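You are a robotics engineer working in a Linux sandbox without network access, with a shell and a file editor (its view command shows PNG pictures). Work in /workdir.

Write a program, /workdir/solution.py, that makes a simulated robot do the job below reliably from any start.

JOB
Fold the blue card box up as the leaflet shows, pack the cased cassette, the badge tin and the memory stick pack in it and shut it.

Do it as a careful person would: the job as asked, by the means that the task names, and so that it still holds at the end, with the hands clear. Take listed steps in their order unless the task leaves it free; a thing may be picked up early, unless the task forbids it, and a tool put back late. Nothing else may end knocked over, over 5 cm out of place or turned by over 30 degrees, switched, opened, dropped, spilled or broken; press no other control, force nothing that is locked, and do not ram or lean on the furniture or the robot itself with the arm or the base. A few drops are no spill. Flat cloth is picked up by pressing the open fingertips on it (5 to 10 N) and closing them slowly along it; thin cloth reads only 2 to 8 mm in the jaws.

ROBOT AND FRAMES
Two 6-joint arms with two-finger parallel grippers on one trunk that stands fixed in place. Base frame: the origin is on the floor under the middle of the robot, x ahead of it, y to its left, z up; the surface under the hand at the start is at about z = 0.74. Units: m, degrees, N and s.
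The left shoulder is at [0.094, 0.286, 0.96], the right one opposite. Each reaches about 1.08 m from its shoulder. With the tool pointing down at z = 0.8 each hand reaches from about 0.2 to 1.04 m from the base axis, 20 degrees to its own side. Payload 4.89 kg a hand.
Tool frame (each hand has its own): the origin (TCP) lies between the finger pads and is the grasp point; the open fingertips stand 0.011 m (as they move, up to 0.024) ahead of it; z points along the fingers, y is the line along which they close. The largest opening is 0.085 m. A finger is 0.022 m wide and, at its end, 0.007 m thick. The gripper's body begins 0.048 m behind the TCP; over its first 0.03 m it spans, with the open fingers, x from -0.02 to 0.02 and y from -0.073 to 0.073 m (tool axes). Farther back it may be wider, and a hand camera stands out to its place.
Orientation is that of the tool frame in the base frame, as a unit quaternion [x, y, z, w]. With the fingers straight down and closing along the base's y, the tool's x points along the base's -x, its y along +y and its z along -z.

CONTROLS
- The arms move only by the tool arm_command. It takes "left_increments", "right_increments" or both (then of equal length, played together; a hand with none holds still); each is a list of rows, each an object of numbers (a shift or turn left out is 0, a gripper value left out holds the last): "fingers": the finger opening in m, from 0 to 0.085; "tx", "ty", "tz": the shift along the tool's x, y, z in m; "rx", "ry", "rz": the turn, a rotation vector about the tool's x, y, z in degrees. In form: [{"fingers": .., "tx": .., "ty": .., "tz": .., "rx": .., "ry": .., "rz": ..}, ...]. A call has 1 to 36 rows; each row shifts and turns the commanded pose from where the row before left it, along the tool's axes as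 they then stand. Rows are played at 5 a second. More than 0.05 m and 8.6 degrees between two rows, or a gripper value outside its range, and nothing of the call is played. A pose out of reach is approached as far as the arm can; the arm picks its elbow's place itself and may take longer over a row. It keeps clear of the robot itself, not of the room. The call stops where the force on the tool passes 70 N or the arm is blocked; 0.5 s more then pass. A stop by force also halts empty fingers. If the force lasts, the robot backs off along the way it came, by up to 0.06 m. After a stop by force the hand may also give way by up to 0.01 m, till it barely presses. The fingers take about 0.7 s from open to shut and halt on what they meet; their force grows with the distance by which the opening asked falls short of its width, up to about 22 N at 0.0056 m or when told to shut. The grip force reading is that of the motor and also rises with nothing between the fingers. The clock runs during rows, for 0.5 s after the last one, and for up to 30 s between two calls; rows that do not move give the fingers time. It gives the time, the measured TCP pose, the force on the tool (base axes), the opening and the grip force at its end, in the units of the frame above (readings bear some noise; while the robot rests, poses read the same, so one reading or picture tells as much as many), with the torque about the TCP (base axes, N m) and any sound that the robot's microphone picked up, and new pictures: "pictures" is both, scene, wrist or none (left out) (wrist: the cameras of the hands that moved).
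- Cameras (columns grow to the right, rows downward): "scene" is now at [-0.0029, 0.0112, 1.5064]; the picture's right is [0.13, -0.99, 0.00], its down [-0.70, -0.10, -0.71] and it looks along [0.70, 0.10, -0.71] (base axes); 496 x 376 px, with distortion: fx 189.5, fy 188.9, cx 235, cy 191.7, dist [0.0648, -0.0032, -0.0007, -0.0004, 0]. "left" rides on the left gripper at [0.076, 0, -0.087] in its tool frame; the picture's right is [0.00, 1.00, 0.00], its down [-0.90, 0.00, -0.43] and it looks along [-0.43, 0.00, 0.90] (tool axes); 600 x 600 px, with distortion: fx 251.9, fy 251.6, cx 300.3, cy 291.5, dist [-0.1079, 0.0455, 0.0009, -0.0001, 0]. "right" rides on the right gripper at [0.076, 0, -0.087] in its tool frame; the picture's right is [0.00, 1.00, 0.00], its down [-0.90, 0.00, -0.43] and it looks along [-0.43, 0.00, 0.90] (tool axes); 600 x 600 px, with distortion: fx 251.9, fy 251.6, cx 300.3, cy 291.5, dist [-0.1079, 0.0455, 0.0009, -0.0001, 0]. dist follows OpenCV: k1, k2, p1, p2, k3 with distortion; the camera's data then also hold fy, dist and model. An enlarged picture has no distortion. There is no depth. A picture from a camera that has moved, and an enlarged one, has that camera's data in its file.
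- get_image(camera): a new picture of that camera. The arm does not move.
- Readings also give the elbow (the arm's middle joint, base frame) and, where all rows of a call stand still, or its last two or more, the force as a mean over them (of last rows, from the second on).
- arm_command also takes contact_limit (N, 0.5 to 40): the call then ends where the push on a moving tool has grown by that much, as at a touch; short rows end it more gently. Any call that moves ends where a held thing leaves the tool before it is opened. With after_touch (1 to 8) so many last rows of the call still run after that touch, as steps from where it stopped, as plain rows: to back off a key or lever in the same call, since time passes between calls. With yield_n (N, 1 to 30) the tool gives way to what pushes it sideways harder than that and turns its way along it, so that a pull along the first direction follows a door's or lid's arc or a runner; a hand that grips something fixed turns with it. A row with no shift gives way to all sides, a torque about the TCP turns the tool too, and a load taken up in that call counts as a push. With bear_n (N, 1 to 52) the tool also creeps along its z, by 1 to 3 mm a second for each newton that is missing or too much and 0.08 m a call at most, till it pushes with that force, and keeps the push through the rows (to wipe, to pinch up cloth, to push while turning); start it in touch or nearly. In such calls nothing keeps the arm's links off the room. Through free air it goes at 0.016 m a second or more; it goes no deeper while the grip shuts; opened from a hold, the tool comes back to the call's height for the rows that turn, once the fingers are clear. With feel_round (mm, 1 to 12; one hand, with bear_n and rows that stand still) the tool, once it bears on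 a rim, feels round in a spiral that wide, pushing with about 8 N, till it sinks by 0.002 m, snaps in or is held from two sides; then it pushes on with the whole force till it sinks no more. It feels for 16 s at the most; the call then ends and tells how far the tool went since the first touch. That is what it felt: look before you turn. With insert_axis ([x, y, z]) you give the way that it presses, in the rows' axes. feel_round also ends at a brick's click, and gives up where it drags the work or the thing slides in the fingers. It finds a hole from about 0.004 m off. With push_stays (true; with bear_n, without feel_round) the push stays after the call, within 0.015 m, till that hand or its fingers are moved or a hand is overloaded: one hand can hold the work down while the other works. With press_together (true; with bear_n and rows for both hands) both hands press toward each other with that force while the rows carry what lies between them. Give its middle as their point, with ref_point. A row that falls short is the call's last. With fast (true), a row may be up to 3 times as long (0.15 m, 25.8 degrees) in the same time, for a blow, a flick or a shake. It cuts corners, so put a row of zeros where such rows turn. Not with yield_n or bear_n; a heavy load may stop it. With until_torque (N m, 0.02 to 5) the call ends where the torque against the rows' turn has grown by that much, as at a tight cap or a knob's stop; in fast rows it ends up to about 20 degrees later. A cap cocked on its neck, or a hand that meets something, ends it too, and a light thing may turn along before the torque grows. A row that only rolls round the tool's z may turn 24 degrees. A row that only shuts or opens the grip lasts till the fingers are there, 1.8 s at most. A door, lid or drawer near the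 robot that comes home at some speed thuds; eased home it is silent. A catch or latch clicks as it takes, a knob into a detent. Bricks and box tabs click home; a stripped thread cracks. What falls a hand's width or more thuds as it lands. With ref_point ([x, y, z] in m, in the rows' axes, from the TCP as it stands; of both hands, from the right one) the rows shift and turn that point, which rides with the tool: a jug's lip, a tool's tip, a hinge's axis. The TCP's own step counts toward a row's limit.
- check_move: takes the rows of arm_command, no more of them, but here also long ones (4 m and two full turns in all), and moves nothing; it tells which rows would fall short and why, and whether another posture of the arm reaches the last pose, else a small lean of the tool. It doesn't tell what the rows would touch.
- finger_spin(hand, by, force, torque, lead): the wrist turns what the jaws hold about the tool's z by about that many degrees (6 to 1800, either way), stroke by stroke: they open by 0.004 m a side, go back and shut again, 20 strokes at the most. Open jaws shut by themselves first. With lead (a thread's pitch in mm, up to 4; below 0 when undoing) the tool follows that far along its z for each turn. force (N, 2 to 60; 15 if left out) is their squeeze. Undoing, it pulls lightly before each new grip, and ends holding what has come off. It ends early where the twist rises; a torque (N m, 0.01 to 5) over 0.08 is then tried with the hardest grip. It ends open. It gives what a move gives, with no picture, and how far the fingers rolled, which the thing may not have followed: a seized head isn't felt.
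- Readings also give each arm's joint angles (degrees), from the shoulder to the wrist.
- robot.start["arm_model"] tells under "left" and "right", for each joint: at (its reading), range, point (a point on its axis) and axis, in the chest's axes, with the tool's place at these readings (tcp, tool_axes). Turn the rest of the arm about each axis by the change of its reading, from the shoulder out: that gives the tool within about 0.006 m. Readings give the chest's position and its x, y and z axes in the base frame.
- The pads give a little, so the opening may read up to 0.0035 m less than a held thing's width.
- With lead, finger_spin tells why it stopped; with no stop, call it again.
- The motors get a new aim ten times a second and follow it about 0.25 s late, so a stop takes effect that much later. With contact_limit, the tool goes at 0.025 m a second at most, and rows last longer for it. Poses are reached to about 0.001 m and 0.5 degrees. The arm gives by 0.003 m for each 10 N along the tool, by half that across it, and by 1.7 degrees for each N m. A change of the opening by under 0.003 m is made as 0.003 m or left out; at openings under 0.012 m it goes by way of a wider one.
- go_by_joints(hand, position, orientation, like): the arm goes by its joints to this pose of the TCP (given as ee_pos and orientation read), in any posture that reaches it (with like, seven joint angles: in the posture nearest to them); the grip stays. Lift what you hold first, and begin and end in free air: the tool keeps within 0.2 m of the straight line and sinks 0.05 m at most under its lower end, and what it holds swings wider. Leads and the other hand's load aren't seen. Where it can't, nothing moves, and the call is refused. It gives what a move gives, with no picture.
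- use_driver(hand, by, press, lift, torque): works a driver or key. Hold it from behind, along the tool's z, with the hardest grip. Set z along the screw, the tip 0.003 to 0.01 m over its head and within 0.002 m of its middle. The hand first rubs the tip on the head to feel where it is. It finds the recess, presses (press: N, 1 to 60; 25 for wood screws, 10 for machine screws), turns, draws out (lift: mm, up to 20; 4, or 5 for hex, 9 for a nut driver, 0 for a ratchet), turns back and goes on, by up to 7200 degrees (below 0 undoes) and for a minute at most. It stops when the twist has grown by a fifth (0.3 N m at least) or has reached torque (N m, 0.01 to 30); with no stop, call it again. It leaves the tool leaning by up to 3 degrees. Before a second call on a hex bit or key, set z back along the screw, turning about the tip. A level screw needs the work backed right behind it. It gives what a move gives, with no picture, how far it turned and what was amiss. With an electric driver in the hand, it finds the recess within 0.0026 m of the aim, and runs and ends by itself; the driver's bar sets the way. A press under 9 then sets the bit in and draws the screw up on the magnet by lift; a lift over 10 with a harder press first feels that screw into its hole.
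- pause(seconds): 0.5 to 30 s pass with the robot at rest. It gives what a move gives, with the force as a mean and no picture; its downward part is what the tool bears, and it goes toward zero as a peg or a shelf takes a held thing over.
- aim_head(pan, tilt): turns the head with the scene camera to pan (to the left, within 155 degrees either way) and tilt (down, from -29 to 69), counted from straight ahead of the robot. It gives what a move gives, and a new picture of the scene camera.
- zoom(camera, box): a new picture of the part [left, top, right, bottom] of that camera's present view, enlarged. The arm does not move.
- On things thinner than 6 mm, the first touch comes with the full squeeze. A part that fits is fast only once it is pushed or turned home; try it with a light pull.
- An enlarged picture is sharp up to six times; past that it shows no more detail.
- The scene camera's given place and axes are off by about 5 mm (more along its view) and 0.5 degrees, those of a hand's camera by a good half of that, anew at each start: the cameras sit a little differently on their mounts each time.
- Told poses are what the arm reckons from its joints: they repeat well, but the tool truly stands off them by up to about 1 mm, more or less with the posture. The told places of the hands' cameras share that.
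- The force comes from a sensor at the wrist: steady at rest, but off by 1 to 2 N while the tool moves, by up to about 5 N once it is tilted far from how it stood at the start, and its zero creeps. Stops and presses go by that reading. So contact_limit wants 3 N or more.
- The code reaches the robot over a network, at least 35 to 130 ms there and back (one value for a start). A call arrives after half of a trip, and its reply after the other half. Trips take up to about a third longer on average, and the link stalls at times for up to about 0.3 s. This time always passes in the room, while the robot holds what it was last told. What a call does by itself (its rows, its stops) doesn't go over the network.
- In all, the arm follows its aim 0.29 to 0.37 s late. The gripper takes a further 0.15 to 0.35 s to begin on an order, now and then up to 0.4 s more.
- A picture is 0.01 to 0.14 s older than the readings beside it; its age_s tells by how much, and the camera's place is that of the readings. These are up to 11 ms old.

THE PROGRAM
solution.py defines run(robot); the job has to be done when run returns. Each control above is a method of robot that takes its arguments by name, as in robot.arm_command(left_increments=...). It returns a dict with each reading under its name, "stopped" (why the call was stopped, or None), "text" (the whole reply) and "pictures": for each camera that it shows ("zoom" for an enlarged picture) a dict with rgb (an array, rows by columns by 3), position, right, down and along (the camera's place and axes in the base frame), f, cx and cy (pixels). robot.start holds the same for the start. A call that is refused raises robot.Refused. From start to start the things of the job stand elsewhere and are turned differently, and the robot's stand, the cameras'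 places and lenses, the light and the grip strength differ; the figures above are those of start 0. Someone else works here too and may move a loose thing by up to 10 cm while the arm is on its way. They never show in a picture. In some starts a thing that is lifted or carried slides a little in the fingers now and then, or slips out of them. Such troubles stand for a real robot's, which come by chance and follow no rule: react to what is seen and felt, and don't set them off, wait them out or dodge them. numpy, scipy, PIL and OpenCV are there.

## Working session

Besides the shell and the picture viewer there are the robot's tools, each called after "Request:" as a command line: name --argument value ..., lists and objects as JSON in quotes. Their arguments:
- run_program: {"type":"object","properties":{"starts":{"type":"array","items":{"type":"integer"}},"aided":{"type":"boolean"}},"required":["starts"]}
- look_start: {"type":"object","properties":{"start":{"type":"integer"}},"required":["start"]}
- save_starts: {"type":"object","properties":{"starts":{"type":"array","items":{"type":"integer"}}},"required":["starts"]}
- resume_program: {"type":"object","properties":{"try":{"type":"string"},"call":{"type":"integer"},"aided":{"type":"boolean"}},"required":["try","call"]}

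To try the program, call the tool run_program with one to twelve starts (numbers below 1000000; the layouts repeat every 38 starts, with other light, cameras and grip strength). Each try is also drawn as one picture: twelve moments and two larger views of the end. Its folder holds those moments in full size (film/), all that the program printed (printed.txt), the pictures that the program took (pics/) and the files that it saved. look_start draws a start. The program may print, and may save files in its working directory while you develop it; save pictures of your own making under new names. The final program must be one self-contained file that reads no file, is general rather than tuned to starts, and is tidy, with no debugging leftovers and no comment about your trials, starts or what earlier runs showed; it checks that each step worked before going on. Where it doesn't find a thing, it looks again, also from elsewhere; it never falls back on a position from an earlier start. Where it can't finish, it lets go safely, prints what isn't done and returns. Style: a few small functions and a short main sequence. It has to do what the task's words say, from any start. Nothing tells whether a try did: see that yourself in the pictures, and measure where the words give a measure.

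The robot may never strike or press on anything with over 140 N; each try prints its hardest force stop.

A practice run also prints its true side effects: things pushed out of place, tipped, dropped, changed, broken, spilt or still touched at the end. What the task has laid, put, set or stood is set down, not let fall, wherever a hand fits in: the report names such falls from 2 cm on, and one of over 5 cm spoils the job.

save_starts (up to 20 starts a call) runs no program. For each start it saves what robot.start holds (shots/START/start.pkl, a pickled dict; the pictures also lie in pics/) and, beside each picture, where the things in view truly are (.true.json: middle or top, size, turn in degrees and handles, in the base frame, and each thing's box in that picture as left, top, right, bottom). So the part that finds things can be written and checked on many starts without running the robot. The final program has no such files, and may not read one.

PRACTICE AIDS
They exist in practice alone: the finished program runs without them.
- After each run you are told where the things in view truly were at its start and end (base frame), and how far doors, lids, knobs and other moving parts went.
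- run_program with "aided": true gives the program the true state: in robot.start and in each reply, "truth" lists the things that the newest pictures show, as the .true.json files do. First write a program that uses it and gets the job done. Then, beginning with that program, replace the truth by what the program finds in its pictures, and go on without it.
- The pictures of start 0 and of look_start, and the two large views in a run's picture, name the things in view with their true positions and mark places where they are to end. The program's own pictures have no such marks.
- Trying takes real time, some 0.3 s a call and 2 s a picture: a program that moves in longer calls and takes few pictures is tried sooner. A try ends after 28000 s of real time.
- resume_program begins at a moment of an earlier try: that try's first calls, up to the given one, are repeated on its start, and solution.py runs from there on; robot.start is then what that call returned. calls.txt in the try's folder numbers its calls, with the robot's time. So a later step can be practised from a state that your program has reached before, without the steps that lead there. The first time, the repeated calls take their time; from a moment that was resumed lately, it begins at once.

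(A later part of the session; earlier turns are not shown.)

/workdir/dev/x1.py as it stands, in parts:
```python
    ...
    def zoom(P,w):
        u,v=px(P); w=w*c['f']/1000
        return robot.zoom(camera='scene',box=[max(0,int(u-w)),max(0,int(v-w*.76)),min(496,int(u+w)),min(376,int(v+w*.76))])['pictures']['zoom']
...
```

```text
truly, at the start (base frame, m): blue card box middle [0.59, -0.186, 0.742], turned -140.0 degrees; cased cassette middle [0.691, 0.06, 0.775], turned 18.0 degrees; blue card box inside top [0.591, -0.188, 0.744], turned -140.0 degrees; badge tin middle [0.462, 0.175, 0.749], turned 89.0 degrees; memory stick pack middle [0.57, 0.089, 0.748], turned -93.0 degrees; blue card box back wall middle [0.653, -0.263, 0.743], turned to 0.2 degrees (shut 90.0, open 0.0); cover nut middle [0.654, 0.39, 0.855], turned -90.0 degrees; blue card box right back ear middle [0.562, -0.338, 0.743], turned to -0.0 degrees (shut 90.0, open 0.0); blue card box lid middle [0.713, -0.335, 0.743], turned to 0.0 degrees (shut 90.0, open 0.0); tape echo mix knob middle [0.6, 0.306, 0.778], turned to 135.0 degrees (shut 0.0, open 270.0); blue card box right lid wing middle [0.631, -0.407, 0.744], turned to 0.0 degrees (shut 90.0, open 0.0); head cover middle [0.654, 0.39, 0.827], turned -90.0 degrees; blue card box right side middle [0.498, -0.262, 0.743], turned to -0.0 degrees (shut 90.0, open 0.0); tape echo repeat knob middle [0.6, 0.348, 0.778], turned to 135.0 degrees (shut 0.0, open 270.0); blue card box left back ear middle [0.745, -0.186, 0.742], turned to -0.0 degrees (shut 90.0, open 0.0); blue card box left lid wing middle [0.799, -0.267, 0.743], turned to -0.0 degrees (shut 90.0, open 0.0)
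truly, at the end (base frame, m): blue card box middle [0.575, -0.113, 0.741], turned -94.0 degrees; cased cassette middle [0.577, -0.153, 0.751], turned -5.0 degrees; blue card box inside top [0.577, -0.114, 0.743], turned -94.0 degrees; badge tin middle [0.613, -0.075, 0.752], turned 85.0 degrees; memory stick pack middle [0.551, -0.071, 0.751], turned -94.0 degrees; cover nut middle [0.654, 0.39, 0.855], turned -90.0 degrees; tape echo time knob middle [0.6, 0.39, 0.778], turned to 135.0 degrees (shut 0.0, open 270.0); cracked pinch roller middle [0.59, 0.58, 0.747], turned -90.0 degrees; head cover middle [0.654, 0.39, 0.827], turned -90.0 degrees; tape echo repeat knob middle [0.6, 0.348, 0.778], turned to 135.0 degrees (shut 0.0, open 270.0); tape echo mix knob middle [0.6, 0.306, 0.778], turned to 135.0 degrees (shut 0.0, open 270.0)
truly, parts that move: blue card box back wall turns from 90 (shut) to 0 (open) degrees: 0.2 at the start, -0.8 to 90.6 on the way, 90.5 at the end; blue card box right back ear turns from 90 (shut) to 0 (open) degrees: -0 at the start, -20.4 to 154.9 on the way, 90 at the end; blue card box lid turns from 90 (shut) to 0 (open) degrees: 0 at the start, -14.8 to 91 on the way, 91 at the end; tape echo mix knob turns from 0 (shut) to 270 (open) degrees: 135 at the start, 135 to 135 on the way, 135 at the end; blue card box right lid wing turns from 90 (shut) to 0 (open) degrees: 0 at the start, 0 to 108.5 on the way, 87.6 at the end; blue card box right side turns from 90 (shut) to 0 (open) degrees: -0 at the start, -0 to 143.3 on the way, 89.8 at the end; tape echo repeat knob turns from 0 (shut) to 270 (open) degrees: 135 at the start, 135 to 135 on the way, 135 at the end; blue card box left back ear turns from 90 (shut) to 0 (open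) degrees: -0 at the start, -14.1 to 155.6 on the way, 90.2 at the end
Done: find the blank and the table
Looking again, because an arm was stopped: stopped in row 3 (right hand): the force on the tool passed its limit at 70 N (the readings are from after the stop); the commanded pose is now the measured one.
Done: get the blank clear of the shirt
Done: move the things to pack out of the way
Done: lay the blank square before the robot
Done: fold the side walls up
Done: turn the four ears in
Done: crease the inner wall so that it will roll in
Done: fold the front wall up and roll it over until its tabs click home
Done: crease the back wall by tipping the tray over it
Done: fold the lid's wings and flap, and stand the tray on its floor again
Done: pack the cassette, the tin and the memory stick pack
Done: shut the lid with its wings and flap inside

start 30: the program ran to its end; ended at 1375 s after 677 calls; force stops 0; side effects: none; picture: runs/108_start30/film.png
truly, at the start (base frame, m): blue card box middle [0.631, -0.169, 0.742], turned -179.0 degrees; cased cassette middle [0.751, 0.041, 0.775], turned -19.0 degrees; blue card box inside top [0.631, -0.171, 0.743], turned -179.0 degrees; badge tin middle [0.834, 0.128, 0.749], turned 66.0 degrees; memory stick pack middle [0.635, 0.09, 0.748], turned 44.0 degrees; tape echo mix knob middle [0.65, 0.256, 0.778], turned to 135.0 degrees (shut 0.0, open 270.0); cover nut middle [0.704, 0.34, 0.855], turned -90.0 degrees; tape echo repeat knob middle [0.65, 0.298, 0.778], turned to 135.0 degrees (shut 0.0, open 270.0); head cover middle [0.704, 0.34, 0.827], turned -90.0 degrees; tape echo time knob middle [0.65, 0.34, 0.778], turned to 135.0 degrees (shut 0.0, open 270.0); blue card box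 back wall middle [0.633, -0.268, 0.742], turned to 0.2 degrees (shut 90.0, open 0.0); blue card box inner wall middle [0.629, -0.018, 0.742], turned to 0.0 degrees (shut 90.0, open 0.0); blue card box right back ear middle [0.514, -0.269, 0.741], turned to 0.0 degrees (shut 90.0, open 0.0); blue card box lid middle [0.634, -0.362, 0.743], turned to 0.6 degrees (shut 90.0, open 0.0); blue card box right side middle [0.512, -0.171, 0.742], turned to 0.0 degrees (shut 90.0, open 0.0); blue card box right lid wing middle [0.525, -0.367, 0.743], turned to -0.0 degrees (shut 90.0, open 0.0)
truly, at the end (base frame, m): blue card box middle [0.573, -0.109, 0.741], turned -93.0 degrees; cased cassette middle [0.573, -0.151, 0.751], turned -3.0 degrees; blue card box inside top [0.575, -0.109, 0.743], turned -93.0 degrees; badge tin middle [0.611, -0.068, 0.752], turned 61.0 degrees; memory stick pack middle [0.549, -0.067, 0.751], turned -93.0 degrees
truly, parts that move: tape echo mix knob turns from 0 (shut) to 270 (open) degrees: 135 at the start, 135 to 135 on the way, 135 at the end; tape echo repeat knob turns from 0 (shut) to 270 (open) degrees: 135 at the start, 135 to 135 on the way, 135 at the end; tape echo time knob turns from 0 (shut) to 270 (open) degrees: 135 at the start, 135 to 135 on the way, 135 at the end; blue card box back wall turns from 90 (shut) to 0 (open) degrees: 0.2 at the start, -1 to 90.6 on the way, 90.5 at the end; blue card box inner wall turns from 90 (shut) to 0 (open) degrees: 0 at the start, 0 to 150.8 on the way, 90.2 at the end; blue card box right back ear turns from 90 (shut) to 0 (open) degrees: 0 at the start, -21.7 to 156.5 on the way, 90.3 at the end; blue card box lid turns from 90 (shut) to 0 (open) degrees: 0.6 at the start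, -0.5 to 91.3 on the way, 91.3 at the end; blue card box right side turns from 90 (shut) to 0 (open) degrees: 0 at the start, 0 to 143.8 on the way, 89.8 at the end
Done: find the blank and the table
Done: get the blank clear of the shirt
Done: move the things to pack out of the way
Done: lay the blank square before the robot
Done: fold the side walls up
Done: turn the four ears in
Done: crease the inner wall so that it will roll in
Done: fold the front wall up and roll it over until its tabs click home
Done: crease the back wall by tipping the tray over it
Done: fold the lid's wings and flap, and stand the tray on its floor again
Done: pack the cassette, the tin and the memory stick pack
Done: shut the lid with its wings and flap inside

start 31: the program ran to its end; ended at 1366 s after 674 calls; force stops 0; side effects: none; picture: runs/108_start31/film.png
truly, at the start (base frame, m): blue card box middle [0.638, -0.182, 0.742], turned -147.0 degrees; cased cassette middle [0.666, 0.08, 0.775], turned -31.0 degrees; blue card box inside top [0.639, -0.184, 0.744], turned -147.0 degrees; badge tin middle [0.514, 0.055, 0.749], turned -125.0 degrees; memory stick pack middle [0.699, 0.187, 0.748], turned 113.0 degrees; blue card box right lid wing middle [0.654, -0.406, 0.744], turned to 0.0 degrees (shut 90.0, open 0.0); blue card box right back ear middle [0.592, -0.33, 0.743], turned to -0.0 degrees (shut 90.0, open 0.0); teal t-shirt middle [0.672, -0.509, 0.767], its own corners (two of the hem, then the upper outer ends) [[0.619, -0.532, 0.746], [0.646, -0.484, 0.742], [0.684, -0.542, 0.741], [0.659, -0.368, 0.747]], the middle of its top edge [0.712, -0.471, 0.742], 20% lying open; blue card box lid middle [0.743, -0.344, 0.743], turned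 to 0.1 degrees (shut 90.0, open 0.0); blue card box back wall middle [0.692, -0.266, 0.743], turned to 0.2 degrees (shut 90.0, open 0.0); blue card box lid flap middle [0.792, -0.419, 0.744], turned to 0.0 degrees (shut 90.0, open 0.0); blue card box right side middle [0.538, -0.247, 0.743], turned to -0.0 degrees (shut 90.0, open 0.0); tape echo mix knob middle [0.6, 0.306, 0.778], turned to 135.0 degrees (shut 0.0, open 270.0); cover nut middle [0.654, 0.39, 0.855], turned -90.0 degrees; tape echo repeat knob middle [0.6, 0.348, 0.778], turned to 135.0 degrees (shut 0.0, open 270.0); head cover middle [0.654, 0.39, 0.827], turned -90.0 degrees
truly, at the end (base frame, m): blue card box middle [0.562, -0.109, 0.741], turned -96.0 degrees; cased cassette middle [0.564, -0.149, 0.751], turned -6.0 degrees; blue card box inside top [0.564, -0.11, 0.743], turned -96.0 degrees; badge tin middle [0.602, -0.074, 0.752], turned -128.0 degrees; memory stick pack middle [0.539, -0.067, 0.751], turned 84.0 degrees; cover nut middle [0.654, 0.39, 0.855], turned -90.0 degrees; tape echo time knob middle [0.6, 0.39, 0.778], turned to 135.0 degrees (shut 0.0, open 270.0); cracked pinch roller middle [0.59, 0.58, 0.747], turned -90.0 degrees; head cover middle [0.654, 0.39, 0.827], turned -90.0 degrees; tape echo repeat knob middle [0.6, 0.348, 0.778], turned to 135.0 degrees (shut 0.0, open 270.0); tape echo mix knob middle [0.6, 0.306, 0.778], turned to 135.0 degrees (shut 0.0, open 270.0)
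truly, parts that move: blue card box right lid wing turns from 90 (shut) to 0 (open) degrees: 0 at the start, -0.4 to 104.7 on the way, 87.6 at the end; blue card box right back ear turns from 90 (shut) to 0 (open) degrees: -0 at the start, -21.2 to 159.6 on the way, 92.3 at the end; blue card box lid turns from 90 (shut) to 0 (open) degrees: 0.1 at the start, -7.6 to 91.8 on the way, 91.8 at the end; blue card box back wall turns from 90 (shut) to 0 (open) degrees: 0.2 at the start, -2.8 to 91 on the way, 90.6 at the end; blue card box lid flap turns from 90 (shut) to 0 (open) degrees: 0 at the start, 0 to 145.3 on the way, 88.6 at the end; blue card box right side turns from 90 (shut) to 0 (open) degrees: -0 at the start, -0 to 143.6 on the way, 89.5 at the end; tape echo mix knob turns from 0 (shut) to 270 (open) degrees: 135 at the start, 135 to 135 on the way, 135 at the end; tape echo repeat knob turns from 0 (shut) to 270 (open) degrees: 135 at the start, 135 to 135 on the way, 135 at the end
Done: find the blank and the table
Done: get the blank clear of the shirt
Done: move the things to pack out of the way
Done: lay the blank square before the robot
Done: fold the side walls up
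Done: turn the four ears in
Done: crease the inner wall so that it will roll in
Done: fold the front wall up and roll it over until its tabs click home
Done: crease the back wall by tipping the tray over it
Done: fold the lid's wings and flap, and stand the tray on its floor again
Done: pack the cassette, the tin and the memory stick pack
Done: shut the lid with its wings and flap inside

start 32: the program ran to its end; ended at 387 s after 205 calls; force stops 0; side effects: merch tee was pushed out of place; picture: runs/108_start32/film.png
truly, at the start (base frame, m): blue card box middle [0.656, -0.094, 0.742], turned 172.0 degrees; cased cassette middle [0.707, 0.173, 0.775], turned 15.0 degrees; blue card box inside top [0.655, -0.095, 0.744], turned 172.0 degrees; badge tin middle [0.888, 0.18, 0.749], turned -61.0 degrees; memory stick pack middle [0.77, 0.264, 0.748], turned -97.0 degrees; cover nut middle [0.704, 0.49, 0.855], turned -90.0 degrees; head cover middle [0.704, 0.49, 0.827], turned -90.0 degrees; tape echo repeat knob middle [0.65, 0.448, 0.778], turned to 135.0 degrees (shut 0.0, open 270.0); tape echo mix knob middle [0.65, 0.406, 0.778], turned to 135.0 degrees (shut 0.0, open 270.0); tape echo time knob middle [0.65, 0.49, 0.778], turned to 135.0 degrees (shut 0.0, open 270.0); tape echo middle [0.739, 0.49, 0.8], turned -90.0 degrees; blue card box right back ear middle [0.524, -0.174, 0.742], turned to -0.0 degrees (shut 90.0, open 0.0); blue card box right side middle [0.538, -0.076, 0.742], turned to 0.1 degrees (shut 90.0, open 0.0); blue card box back wall middle [0.641, -0.192, 0.743], turned to 0.3 degrees (shut 90.0, open 0.0); blue card box right lid wing middle [0.519, -0.272, 0.743], turned to -0.0 degrees (shut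 90.0, open 0.0); blue card box lid middle [0.627, -0.285, 0.743], turned to -0.0 degrees (shut 90.0, open 0.0)
truly, at the end (base frame, m): blue card box middle [0.824, -0.13, 0.749], turned 144.0 degrees; cased cassette middle [0.537, 0.486, 0.775], turned 0.0 degrees; blue card box inside top [0.823, -0.132, 0.751], turned 144.0 degrees; badge tin middle [0.539, 0.395, 0.749], turned -61.0 degrees; memory stick pack middle [0.541, 0.306, 0.748], turned 0.0 degrees; tape echo time knob middle [0.65, 0.49, 0.778], turned to 135.0 degrees (shut 0.0, open 270.0); cover nut middle [0.704, 0.49, 0.855], turned -90.0 degrees
truly, parts that move: tape echo repeat knob turns from 0 (shut) to 270 (open) degrees: 135 at the start, 135 to 135 on the way, 135 at the end; tape echo mix knob turns from 0 (shut) to 270 (open) degrees: 135 at the start, 135 to 135 on the way, 135 at the end; tape echo time knob turns from 0 (shut) to 270 (open) degrees: 135 at the start, 135 to 135 on the way, 135 at the end; blue card box right back ear turns from 90 (shut) to 0 (open) degrees: -0 at the start, -0 to 0.5 on the way, 0.4 at the end; blue card box right side turns from 90 (shut) to 0 (open) degrees: 0.1 at the start, 0.1 to 3.8 on the way, 1 at the end; blue card box back wall turns from 90 (shut) to 0 (open) degrees: 0.3 at the start, -3.2 to 1 on the way, -0.3 at the end; blue card box right lid wing turns from 90 (shut) to 0 (open) degrees: -0 at the start, -0 to 3.8 on the way, 1.4 at the end; blue card box lid turns from 90 (shut) to 0 (open) degrees: -0 at the start, -5.1 to 0.2 on the way, -0.7 at the end
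Done: find the blank and the table
Stopped, because the box is not to be seen in the shape that it should have. Not done: get the blank clear of the shirt; move the things to pack out of the way; lay the blank square before the robot; fold the side walls up; turn the four ears in; crease the inner wall so that it will roll in; fold the front wall up and roll it over until its tabs click home; crease the back wall by tipping the tray over it; fold the lid's wings and flap, and stand the tray on its floor again; pack the cassette, the tin and the memory stick pack; shut the lid with its wings and flap inside.

start 33: the program ran to its end; ended at 1004 s after 474 calls; force stops 0; side effects: none; picture: runs/108_start33/film.png
truly, at the start (base frame, m): blue card box middle [0.622, -0.085, 0.741], turned -97.0 degrees; cased cassette middle [0.815, 0.047, 0.775], turned -13.0 degrees; blue card box inside top [0.624, -0.085, 0.743], turned -97.0 degrees; badge tin middle [0.58, 0.117, 0.749], turned -112.0 degrees; memory stick pack middle [0.728, 0.115, 0.748], turned -5.0 degrees; cover nut middle [0.704, 0.34, 0.855], turned -90.0 degrees; head cover middle [0.704, 0.34, 0.827], turned -90.0 degrees; tape echo mix knob middle [0.65, 0.256, 0.778], turned to 135.0 degrees (shut 0.0, open 270.0); tape echo repeat knob middle [0.65, 0.298, 0.778], turned to 135.0 degrees (shut 0.0, open 270.0); tape echo time knob middle [0.65, 0.34, 0.778], turned to 135.0 degrees (shut 0.0, open 270.0); tape echo middle [0.739, 0.34, 0.8], turned -90.0 degrees; blue card box right front ear middle [0.508, -0.191, 0.741], turned to -0.0 degrees (shut 90.0, open 0.0); blue card box right side middle [0.609, -0.203, 0.741], turned to 0.0 degrees (shut 90.0, open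 0.0); blue card box front wall middle [0.524, -0.074, 0.741], turned to -0.0 degrees (shut 90.0, open 0.0); blue card box wall top middle [0.498, -0.071, 0.741], turned to -0.0 degrees (shut 90.0, open 0.0); blue card box inner wall middle [0.473, -0.068, 0.741], turned to -0.0 degrees (shut 90.0, open 0.0)
truly, at the end (base frame, m): blue card box middle [0.573, -0.108, 0.741], turned -96.0 degrees; cased cassette middle [0.572, -0.148, 0.751], turned -5.0 degrees; blue card box inside top [0.575, -0.108, 0.743], turned -96.0 degrees; badge tin middle [0.613, -0.07, 0.752], turned -122.0 degrees; memory stick pack middle [0.551, -0.063, 0.751], turned -96.0 degrees
truly, parts that move: tape echo mix knob turns from 0 (shut) to 270 (open) degrees: 135 at the start, 135 to 135 on the way, 135 at the end; tape echo repeat knob turns from 0 (shut) to 270 (open) degrees: 135 at the start, 135 to 135 on the way, 135 at the end; tape echo time knob turns from 0 (shut) to 270 (open) degrees: 135 at the start, 135 to 135 on the way, 135 at the end; blue card box right front ear turns from 90 (shut) to 0 (open) degrees: -0 at the start, -20.8 to 157.2 on the way, 89.6 at the end; blue card box right side turns from 90 (shut) to 0 (open) degrees: 0 at the start, 0 to 143.4 on the way, 89.7 at the end; blue card box front wall turns from 90 (shut) to 0 (open) degrees: -0 at the start, -0.3 to 90.7 on the way, 89.3 at the end; blue card box wall top turns from 90 (shut) to 0 (open) degrees: -0 at the start, -0.2 to 91 on the way, 88.2 at the end; blue card box inner wall turns from 90 (shut) to 0 (open) degrees: -0 at the start, -0.3 to 150.3 on the way, 90.9 at the end
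Done: find the blank and the table
Done: get the blank clear of the shirt
Done: move the things to pack out of the way
Done: lay the blank square before the robot
Done: fold the side walls up
Done: turn the four ears in
Done: crease the inner wall so that it will roll in
Done: fold the front wall up and roll it over until its tabs click home
Done: crease the back wall by tipping the tray over it
Done: fold the lid's wings and flap, and stand the tray on its floor again
Done: pack the cassette, the tin and the memory stick pack
Done: shut the lid with its wings and flap inside

start 34: the program ran to its end; ended at 1391 s after 665 calls; force stops 0; side effects: none; picture: runs/108_start34/film.png
truly, at the start (base frame, m): blue card box middle [0.738, -0.187, 0.741], turned 109.0 degrees; cased cassette middle [0.831, 0.059, 0.775], turned -12.0 degrees; blue card box inside top [0.737, -0.187, 0.743], turned 109.0 degrees; badge tin middle [0.636, 0.145, 0.749], turned -145.0 degrees; memory stick pack middle [0.737, 0.093, 0.748], turned -100.0 degrees; cover nut middle [0.754, 0.34, 0.855], turned -90.0 degrees; tape echo mix knob middle [0.7, 0.256, 0.778], turned to 135.0 degrees (shut 0.0, open 270.0); head cover middle [0.754, 0.34, 0.827], turned -90.0 degrees; tape echo repeat knob middle [0.7, 0.298, 0.778], turned to 135.0 degrees (shut 0.0, open 270.0); tape echo time knob middle [0.7, 0.34, 0.778], turned to 135.0 degrees (shut 0.0, open 270.0); tape echo middle [0.789, 0.34, 0.8], turned -90.0 degrees; blue card box back wall middle [0.645, -0.22, 0.741], turned to -0.0 degrees (shut 90.0, open 0.0); blue card box lid middle [0.556, -0.251, 0.741], turned to -0.0 degrees (shut 90.0, open 0.0); blue card box left back ear middle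 [0.685, -0.331, 0.741], turned to 0.0 degrees (shut 90.0, open 0.0); blue card box right back ear middle [0.606, -0.107, 0.741], turned to 0.0 degrees (shut 90.0, open 0.0); blue card box left lid wing middle [0.59, -0.355, 0.741], turned to 0.0 degrees (shut 90.0, open 0.0)
truly, at the end (base frame, m): blue card box middle [0.619, -0.106, 0.741], turned -92.0 degrees; cased cassette middle [0.619, -0.144, 0.751], turned -2.0 degrees; blue card box inside top [0.621, -0.106, 0.743], turned -92.0 degrees; badge tin middle [0.657, -0.066, 0.752], turned -147.0 degrees; memory stick pack middle [0.594, -0.064, 0.751], turned -92.0 degrees
truly, parts that move: tape echo mix knob turns from 0 (shut) to 270 (open) degrees: 135 at the start, 135 to 135 on the way, 135 at the end; tape echo repeat knob turns from 0 (shut) to 270 (open) degrees: 135 at the start, 135 to 135 on the way, 135 at the end; tape echo time knob turns from 0 (shut) to 270 (open) degrees: 135 at the start, 135 to 135 on the way, 135 at the end; blue card box back wall turns from 90 (shut) to 0 (open) degrees: -0 at the start, -0.6 to 90.5 on the way, 89.5 at the end; blue card box lid turns from 90 (shut) to 0 (open) degrees: -0 at the start, -0.5 to 76 on the way, 76 at the end; blue card box left back ear turns from 90 (shut) to 0 (open) degrees: 0 at the start, -13.5 to 156.8 on the way, 91.2 at the end; blue card box right back ear turns from 90 (shut) to 0 (open) degrees: 0 at the start, -19.7 to 154.2 on the way, 90 at the end; blue card box left lid wing turns from 90 (shut) to 0 (open) degrees: 0 at the start, 0 to 105.5 on the way, 87.2 at the end
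Done: find the blank and the table
Done: get the blank clear of the shirt
Done: move the things to pack out of the way
Done: lay the blank square before the robot
Done: fold the side walls up
Done: turn the four ears in
Done: crease the inner wall so that it will roll in
Done: fold the front wall up and roll it over until its tabs click home
Done: crease the back wall by tipping the tray over it
Done: fold the lid's wings and flap, and stand the tray on its floor again
Done: pack the cassette, the tin and the memory stick pack
Stopped, because the lid does not stay shut. Not done: shut the lid with its wings and flap inside.

start 35: the program ran to its end; ended at 1366 s after 644 calls; force stops 0; side effects: none; picture: runs/108_start35/film.png
truly, at the start (base frame, m): blue card box middle [0.596, -0.203, 0.742], turned 169.0 degrees; cased cassette middle [0.71, -0.016, 0.775], turned -10.0 degrees; blue card box inside top [0.596, -0.205, 0.743], turned 169.0 degrees; badge tin middle [0.757, 0.144, 0.749], turned -136.0 degrees; memory stick pack middle [0.566, 0.07, 0.748], turned 76.0 degrees; tape echo mix knob middle [0.6, 0.256, 0.778], turned to 135.0 degrees (shut 0.0, open 270.0); cover nut middle [0.654, 0.34, 0.855], turned -90.0 degrees; tape echo repeat knob middle [0.6, 0.298, 0.778], turned to 135.0 degrees (shut 0.0, open 270.0); head cover middle [0.654, 0.34, 0.827], turned -90.0 degrees; tape echo time knob middle [0.6, 0.34, 0.778], turned to 135.0 degrees (shut 0.0, open 270.0); tape echo middle [0.689, 0.34, 0.8], turned -90.0 degrees; blue card box lid middle [0.558, -0.393, 0.743], turned to 0.3 degrees (shut 90.0, open 0.0); blue card box back wall middle [0.577, -0.301, 0.742], turned to 0.4 degrees (shut 90.0,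 open 0.0); blue card box right lid wing middle [0.451, -0.374, 0.743], turned to -0.0 degrees (shut 90.0, open 0.0); blue card box right back ear middle [0.46, -0.277, 0.742], turned to -0.0 degrees (shut 90.0, open 0.0); blue card box inner wall middle [0.626, -0.056, 0.742], turned to 0.0 degrees (shut 90.0, open 0.0)
truly, at the end (base frame, m): blue card box middle [0.574, -0.111, 0.741], turned -92.0 degrees; cased cassette middle [0.576, -0.16, 0.751], turned -3.0 degrees; blue card box inside top [0.575, -0.111, 0.743], turned -92.0 degrees; badge tin middle [0.609, -0.07, 0.752], turned -138.0 degrees; memory stick pack middle [0.546, -0.07, 0.751], turned -92.0 degrees; cracked pinch roller middle [0.59, 0.53, 0.747], turned -90.0 degrees; cover nut middle [0.654, 0.34, 0.855], turned -90.0 degrees; head cover middle [0.654, 0.34, 0.827], turned -90.0 degrees
truly, parts that move: tape echo mix knob turns from 0 (shut) to 270 (open) degrees: 135 at the start, 135 to 135 on the way, 135 at the end; tape echo repeat knob turns from 0 (shut) to 270 (open) degrees: 135 at the start, 135 to 135 on the way, 135 at the end; tape echo time knob turns from 0 (shut) to 270 (open) degrees: 135 at the start, 135 to 135 on the way, 135 at the end; blue card box lid turns from 90 (shut) to 0 (open) degrees: 0.3 at the start, -5.2 to 91.3 on the way, 91.3 at the end; blue card box back wall turns from 90 (shut) to 0 (open) degrees: 0.4 at the start, -0.9 to 90.6 on the way, 90.6 at the end; blue card box right lid wing turns from 90 (shut) to 0 (open) degrees: -0 at the start, -0 to 108.5 on the way, 87.6 at the end; blue card box right back ear turns from 90 (shut) to 0 (open) degrees: -0 at the start, -25.3 to 157.2 on the way, 90.9 at the end; blue card box inner wall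 turns from 90 (shut) to 0 (open) degrees: 0 at the start, 0 to 150.7 on the way, 90 at the end
Done: find the blank and the table
Done: get the blank clear of the shirt
Done: move the things to pack out of the way
Done: lay the blank square before the robot
Done: fold the side walls up
Done: turn the four ears in
Done: crease the inner wall so that it will roll in
Done: fold the front wall up and roll it over until its tabs click home
Done: crease the back wall by tipping the tray over it
Done: fold the lid's wings and flap, and stand the tray on its floor again
Done: pack the cassette, the tin and the memory stick pack
Done: shut the lid with its wings and flap inside

start 36: the program ran to its end; ended at 1026 s after 481 calls; force stops 0; side effects: none; picture: runs/108_start36/film.png
truly, at the start (base frame, m): blue card box middle [0.645, -0.156, 0.741], turned -93.0 degrees; cased cassette middle [0.757, 0.029, 0.775], turned -17.0 degrees; blue card box inside top [0.647, -0.156, 0.743], turned -93.0 degrees; badge tin middle [0.611, 0.085, 0.749], turned 103.0 degrees; memory stick pack middle [0.594, 0.162, 0.748], turned -164.0 degrees; cover nut middle [0.704, 0.34, 0.855], turned -90.0 degrees; head cover middle [0.704, 0.34, 0.827], turned -90.0 degrees; tape echo mix knob middle [0.65, 0.256, 0.778], turned to 135.0 degrees (shut 0.0, open 270.0); tape echo repeat knob middle [0.65, 0.298, 0.778], turned to 135.0 degrees (shut 0.0, open 270.0); tape echo time knob middle [0.65, 0.34, 0.778], turned to 135.0 degrees (shut 0.0, open 270.0); tape echo middle [0.739, 0.34, 0.8], turned -90.0 degrees; blue card box right front ear middle [0.537, -0.269, 0.741], turned to -0.0 degrees (shut 90.0, open 0.0); blue card box right side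 middle [0.639, -0.275, 0.741], turned to 0.0 degrees (shut 90.0, open 0.0); blue card box front wall middle [0.546, -0.15, 0.741], turned to -0.0 degrees (shut 90.0, open 0.0); blue card box wall top middle [0.52, -0.149, 0.741], turned to -0.0 degrees (shut 90.0, open 0.0); blue card box inner wall middle [0.495, -0.148, 0.741], turned to 0.0 degrees (shut 90.0, open 0.0)
truly, at the end (base frame, m): blue card box middle [0.574, -0.111, 0.741], turned -93.0 degrees; cased cassette middle [0.577, -0.153, 0.751], turned -3.0 degrees; blue card box inside top [0.576, -0.111, 0.743], turned -93.0 degrees; badge tin middle [0.612, -0.07, 0.752], turned 99.0 degrees; memory stick pack middle [0.55, -0.068, 0.751], turned 87.0 degrees
truly, parts that move: tape echo mix knob turns from 0 (shut) to 270 (open) degrees: 135 at the start, 135 to 135 on the way, 135 at the end; tape echo repeat knob turns from 0 (shut) to 270 (open) degrees: 135 at the start, 135 to 135 on the way, 135 at the end; tape echo time knob turns from 0 (shut) to 270 (open) degrees: 135 at the start, 135 to 135 on the way, 135 at the end; blue card box right front ear turns from 90 (shut) to 0 (open) degrees: -0 at the start, -18.9 to 157.6 on the way, 89.6 at the end; blue card box right side turns from 90 (shut) to 0 (open) degrees: 0 at the start, 0 to 142.7 on the way, 89.7 at the end; blue card box front wall turns from 90 (shut) to 0 (open) degrees: -0 at the start, -0.3 to 90.7 on the way, 89.3 at the end; blue card box wall top turns from 90 (shut) to 0 (open) degrees: -0 at the start, -0.2 to 91.2 on the way, 89 at the end; blue card box inner wall turns from 90 (shut) to 0 (open) degrees: 0 at the start, -0.4 to 150 on the way, 90.1 at the end
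Done: find the blank and the table
Done: get the blank clear of the shirt
Done: move the things to pack out of the way
Done: lay the blank square before the robot
Done: fold the side walls up
Done: turn the four ears in
Done: crease the inner wall so that it will roll in
Done: fold the front wall up and roll it over until its tabs click home
Done: crease the back wall by tipping the tray over it
Done: fold the lid's wings and flap, and stand the tray on its floor again
Done: pack the cassette, the tin and the memory stick pack
Done: shut the lid with its wings and flap inside

start 37: the program ran to its end; ended at 985 s after 458 calls; force stops 0; side effects: none; picture: runs/108_start37/film.png
truly, at the start (base frame, m): blue card box middle [0.59, -0.078, 0.741], turned -99.0 degrees; cased cassette middle [0.697, 0.115, 0.775], turned 11.0 degrees; blue card box inside top [0.591, -0.078, 0.743], turned -99.0 degrees; badge tin middle [0.522, 0.261, 0.749], turned 108.0 degrees; memory stick pack middle [0.671, 0.236, 0.748], turned -148.0 degrees; cover nut middle [0.654, 0.44, 0.855], turned -90.0 degrees; head cover middle [0.654, 0.44, 0.827], turned -90.0 degrees; tape echo time knob middle [0.6, 0.44, 0.778], turned to 135.0 degrees (shut 0.0, open 270.0); tape echo repeat knob middle [0.6, 0.398, 0.778], turned to 135.0 degrees (shut 0.0, open 270.0); tape echo mix knob middle [0.6, 0.356, 0.778], turned to 135.0 degrees (shut 0.0, open 270.0); tape echo middle [0.689, 0.44, 0.8], turned -90.0 degrees; blue card box right back ear middle [0.669, -0.211, 0.741], turned to 0.0 degrees (shut 90.0, open 0.0); blue card box right side middle [0.571, -0.196, 0.741], turned to 0.0 degrees (shut 90.0, open 0.0); blue card box right lid wing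 middle [0.767, -0.216, 0.741], turned to 0.0 degrees (shut 90.0, open 0.0); blue card box back wall middle [0.688, -0.093, 0.741], turned to -0.0 degrees (shut 90.0, open 0.0); blue card box lid middle [0.781, -0.108, 0.741], turned to 0.0 degrees (shut 90.0, open 0.0)
truly, at the end (base frame, m): blue card box middle [0.573, -0.109, 0.741], turned -95.0 degrees; cased cassette middle [0.58, -0.151, 0.751], turned -4.0 degrees; blue card box inside top [0.575, -0.11, 0.743], turned -95.0 degrees; badge tin middle [0.614, -0.071, 0.752], turned 103.0 degrees; memory stick pack middle [0.551, -0.066, 0.751], turned 85.0 degrees; cover nut middle [0.654, 0.44, 0.855], turned -90.0 degrees; tape echo time knob middle [0.6, 0.44, 0.778], turned to 135.0 degrees (shut 0.0, open 270.0); tape echo repeat knob middle [0.6, 0.398, 0.778], turned to 135.0 degrees (shut 0.0, open 270.0); head cover middle [0.654, 0.44, 0.827], turned -90.0 degrees; tape echo mix knob middle [0.6, 0.356, 0.778], turned to 135.0 degrees (shut 0.0, open 270.0); cracked pinch roller middle [0.59, 0.63, 0.747], turned -90.0 degrees
truly, parts that move: tape echo time knob turns from 0 (shut) to 270 (open) degrees: 135 at the start, 135 to 135 on the way, 135 at the end; tape echo repeat knob turns from 0 (shut) to 270 (open) degrees: 135 at the start, 135 to 135 on the way, 135 at the end; tape echo mix knob turns from 0 (shut) to 270 (open) degrees: 135 at the start, 135 to 135 on the way, 135 at the end; blue card box right back ear turns from 90 (shut) to 0 (open) degrees: 0 at the start, -27.9 to 156.8 on the way, 90.6 at the end; blue card box right side turns from 90 (shut) to 0 (open) degrees: 0 at the start, 0 to 146.2 on the way, 89.9 at the end; blue card box right lid wing turns from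 90 (shut) to 0 (open) degrees: 0 at the start, 0 to 108.8 on the way, 87.6 at the end; blue card box back wall turns from 90 (shut) to 0 (open) degrees: -0 at the start, -0.8 to 90.6 on the way, 90.6 at the end; blue card box lid turns from 90 (shut) to 0 (open) degrees: 0 at the start, -0.4 to 91.4 on the way, 91.4 at the end
Done: find the blank and the table
Done: get the blank clear of the shirt
Done: move the things to pack out of the way
Done: lay the blank square before the robot
Done: fold the side walls up
Done: turn the four ears in
Done: crease the inner wall so that it will roll in
Done: fold the front wall up and roll it over until its tabs click home
Done: crease the back wall by tipping the tray over it
Done: fold the lid's wings and flap, and stand the tray on its floor again
Done: pack the cassette, the tin and the memory stick pack
Done: shut the lid with its wings and flap inside
```

```bash
cd /workdir; ls -ld --time-style=full-iso runs/108* | awk '{print $7,$9}' | cut -c1-8,19-; cat src/j_pack.py | sed -n '/def lies_flush\|def shut\|def tuck\|def press/,$p'; python3 - <<'E'
from PIL import Image, ImageDraw
import glob
W=Image.new('RGB',(6*330,6*250))
for r,s in enumerate((203,34)):
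    z=sorted(glob.glob(f'runs/108_start{s}/pics/*zoom.png'))[-18:]
    for i,p in enumerate(z):
        im=Image.open(p).convert('RGB').resize((330,250),Image.LANCZOS)
        ImageDraw.Draw(im).text((5,5),f'{s} '+p[-12:],fill='yellow')
        W.paste(im,(i%6*330,(r*3+i//6)*250))
W.save('/tmp/lid.png')
E
```

```text
22:39:30 runs/108_start161
22:08:06 runs/108_start200
22:22:17 runs/108_start203
22:21:22 runs/108_start250
22:10:21 runs/108_start30
22:22:39 runs/108_start31
22:11:25 runs/108_start32
21:49:35 runs/108_start33
21:54:51 runs/108_start34
22:15:40 runs/108_start35
21:50:24 runs/108_start36
21:49:50 runs/108_start37
```

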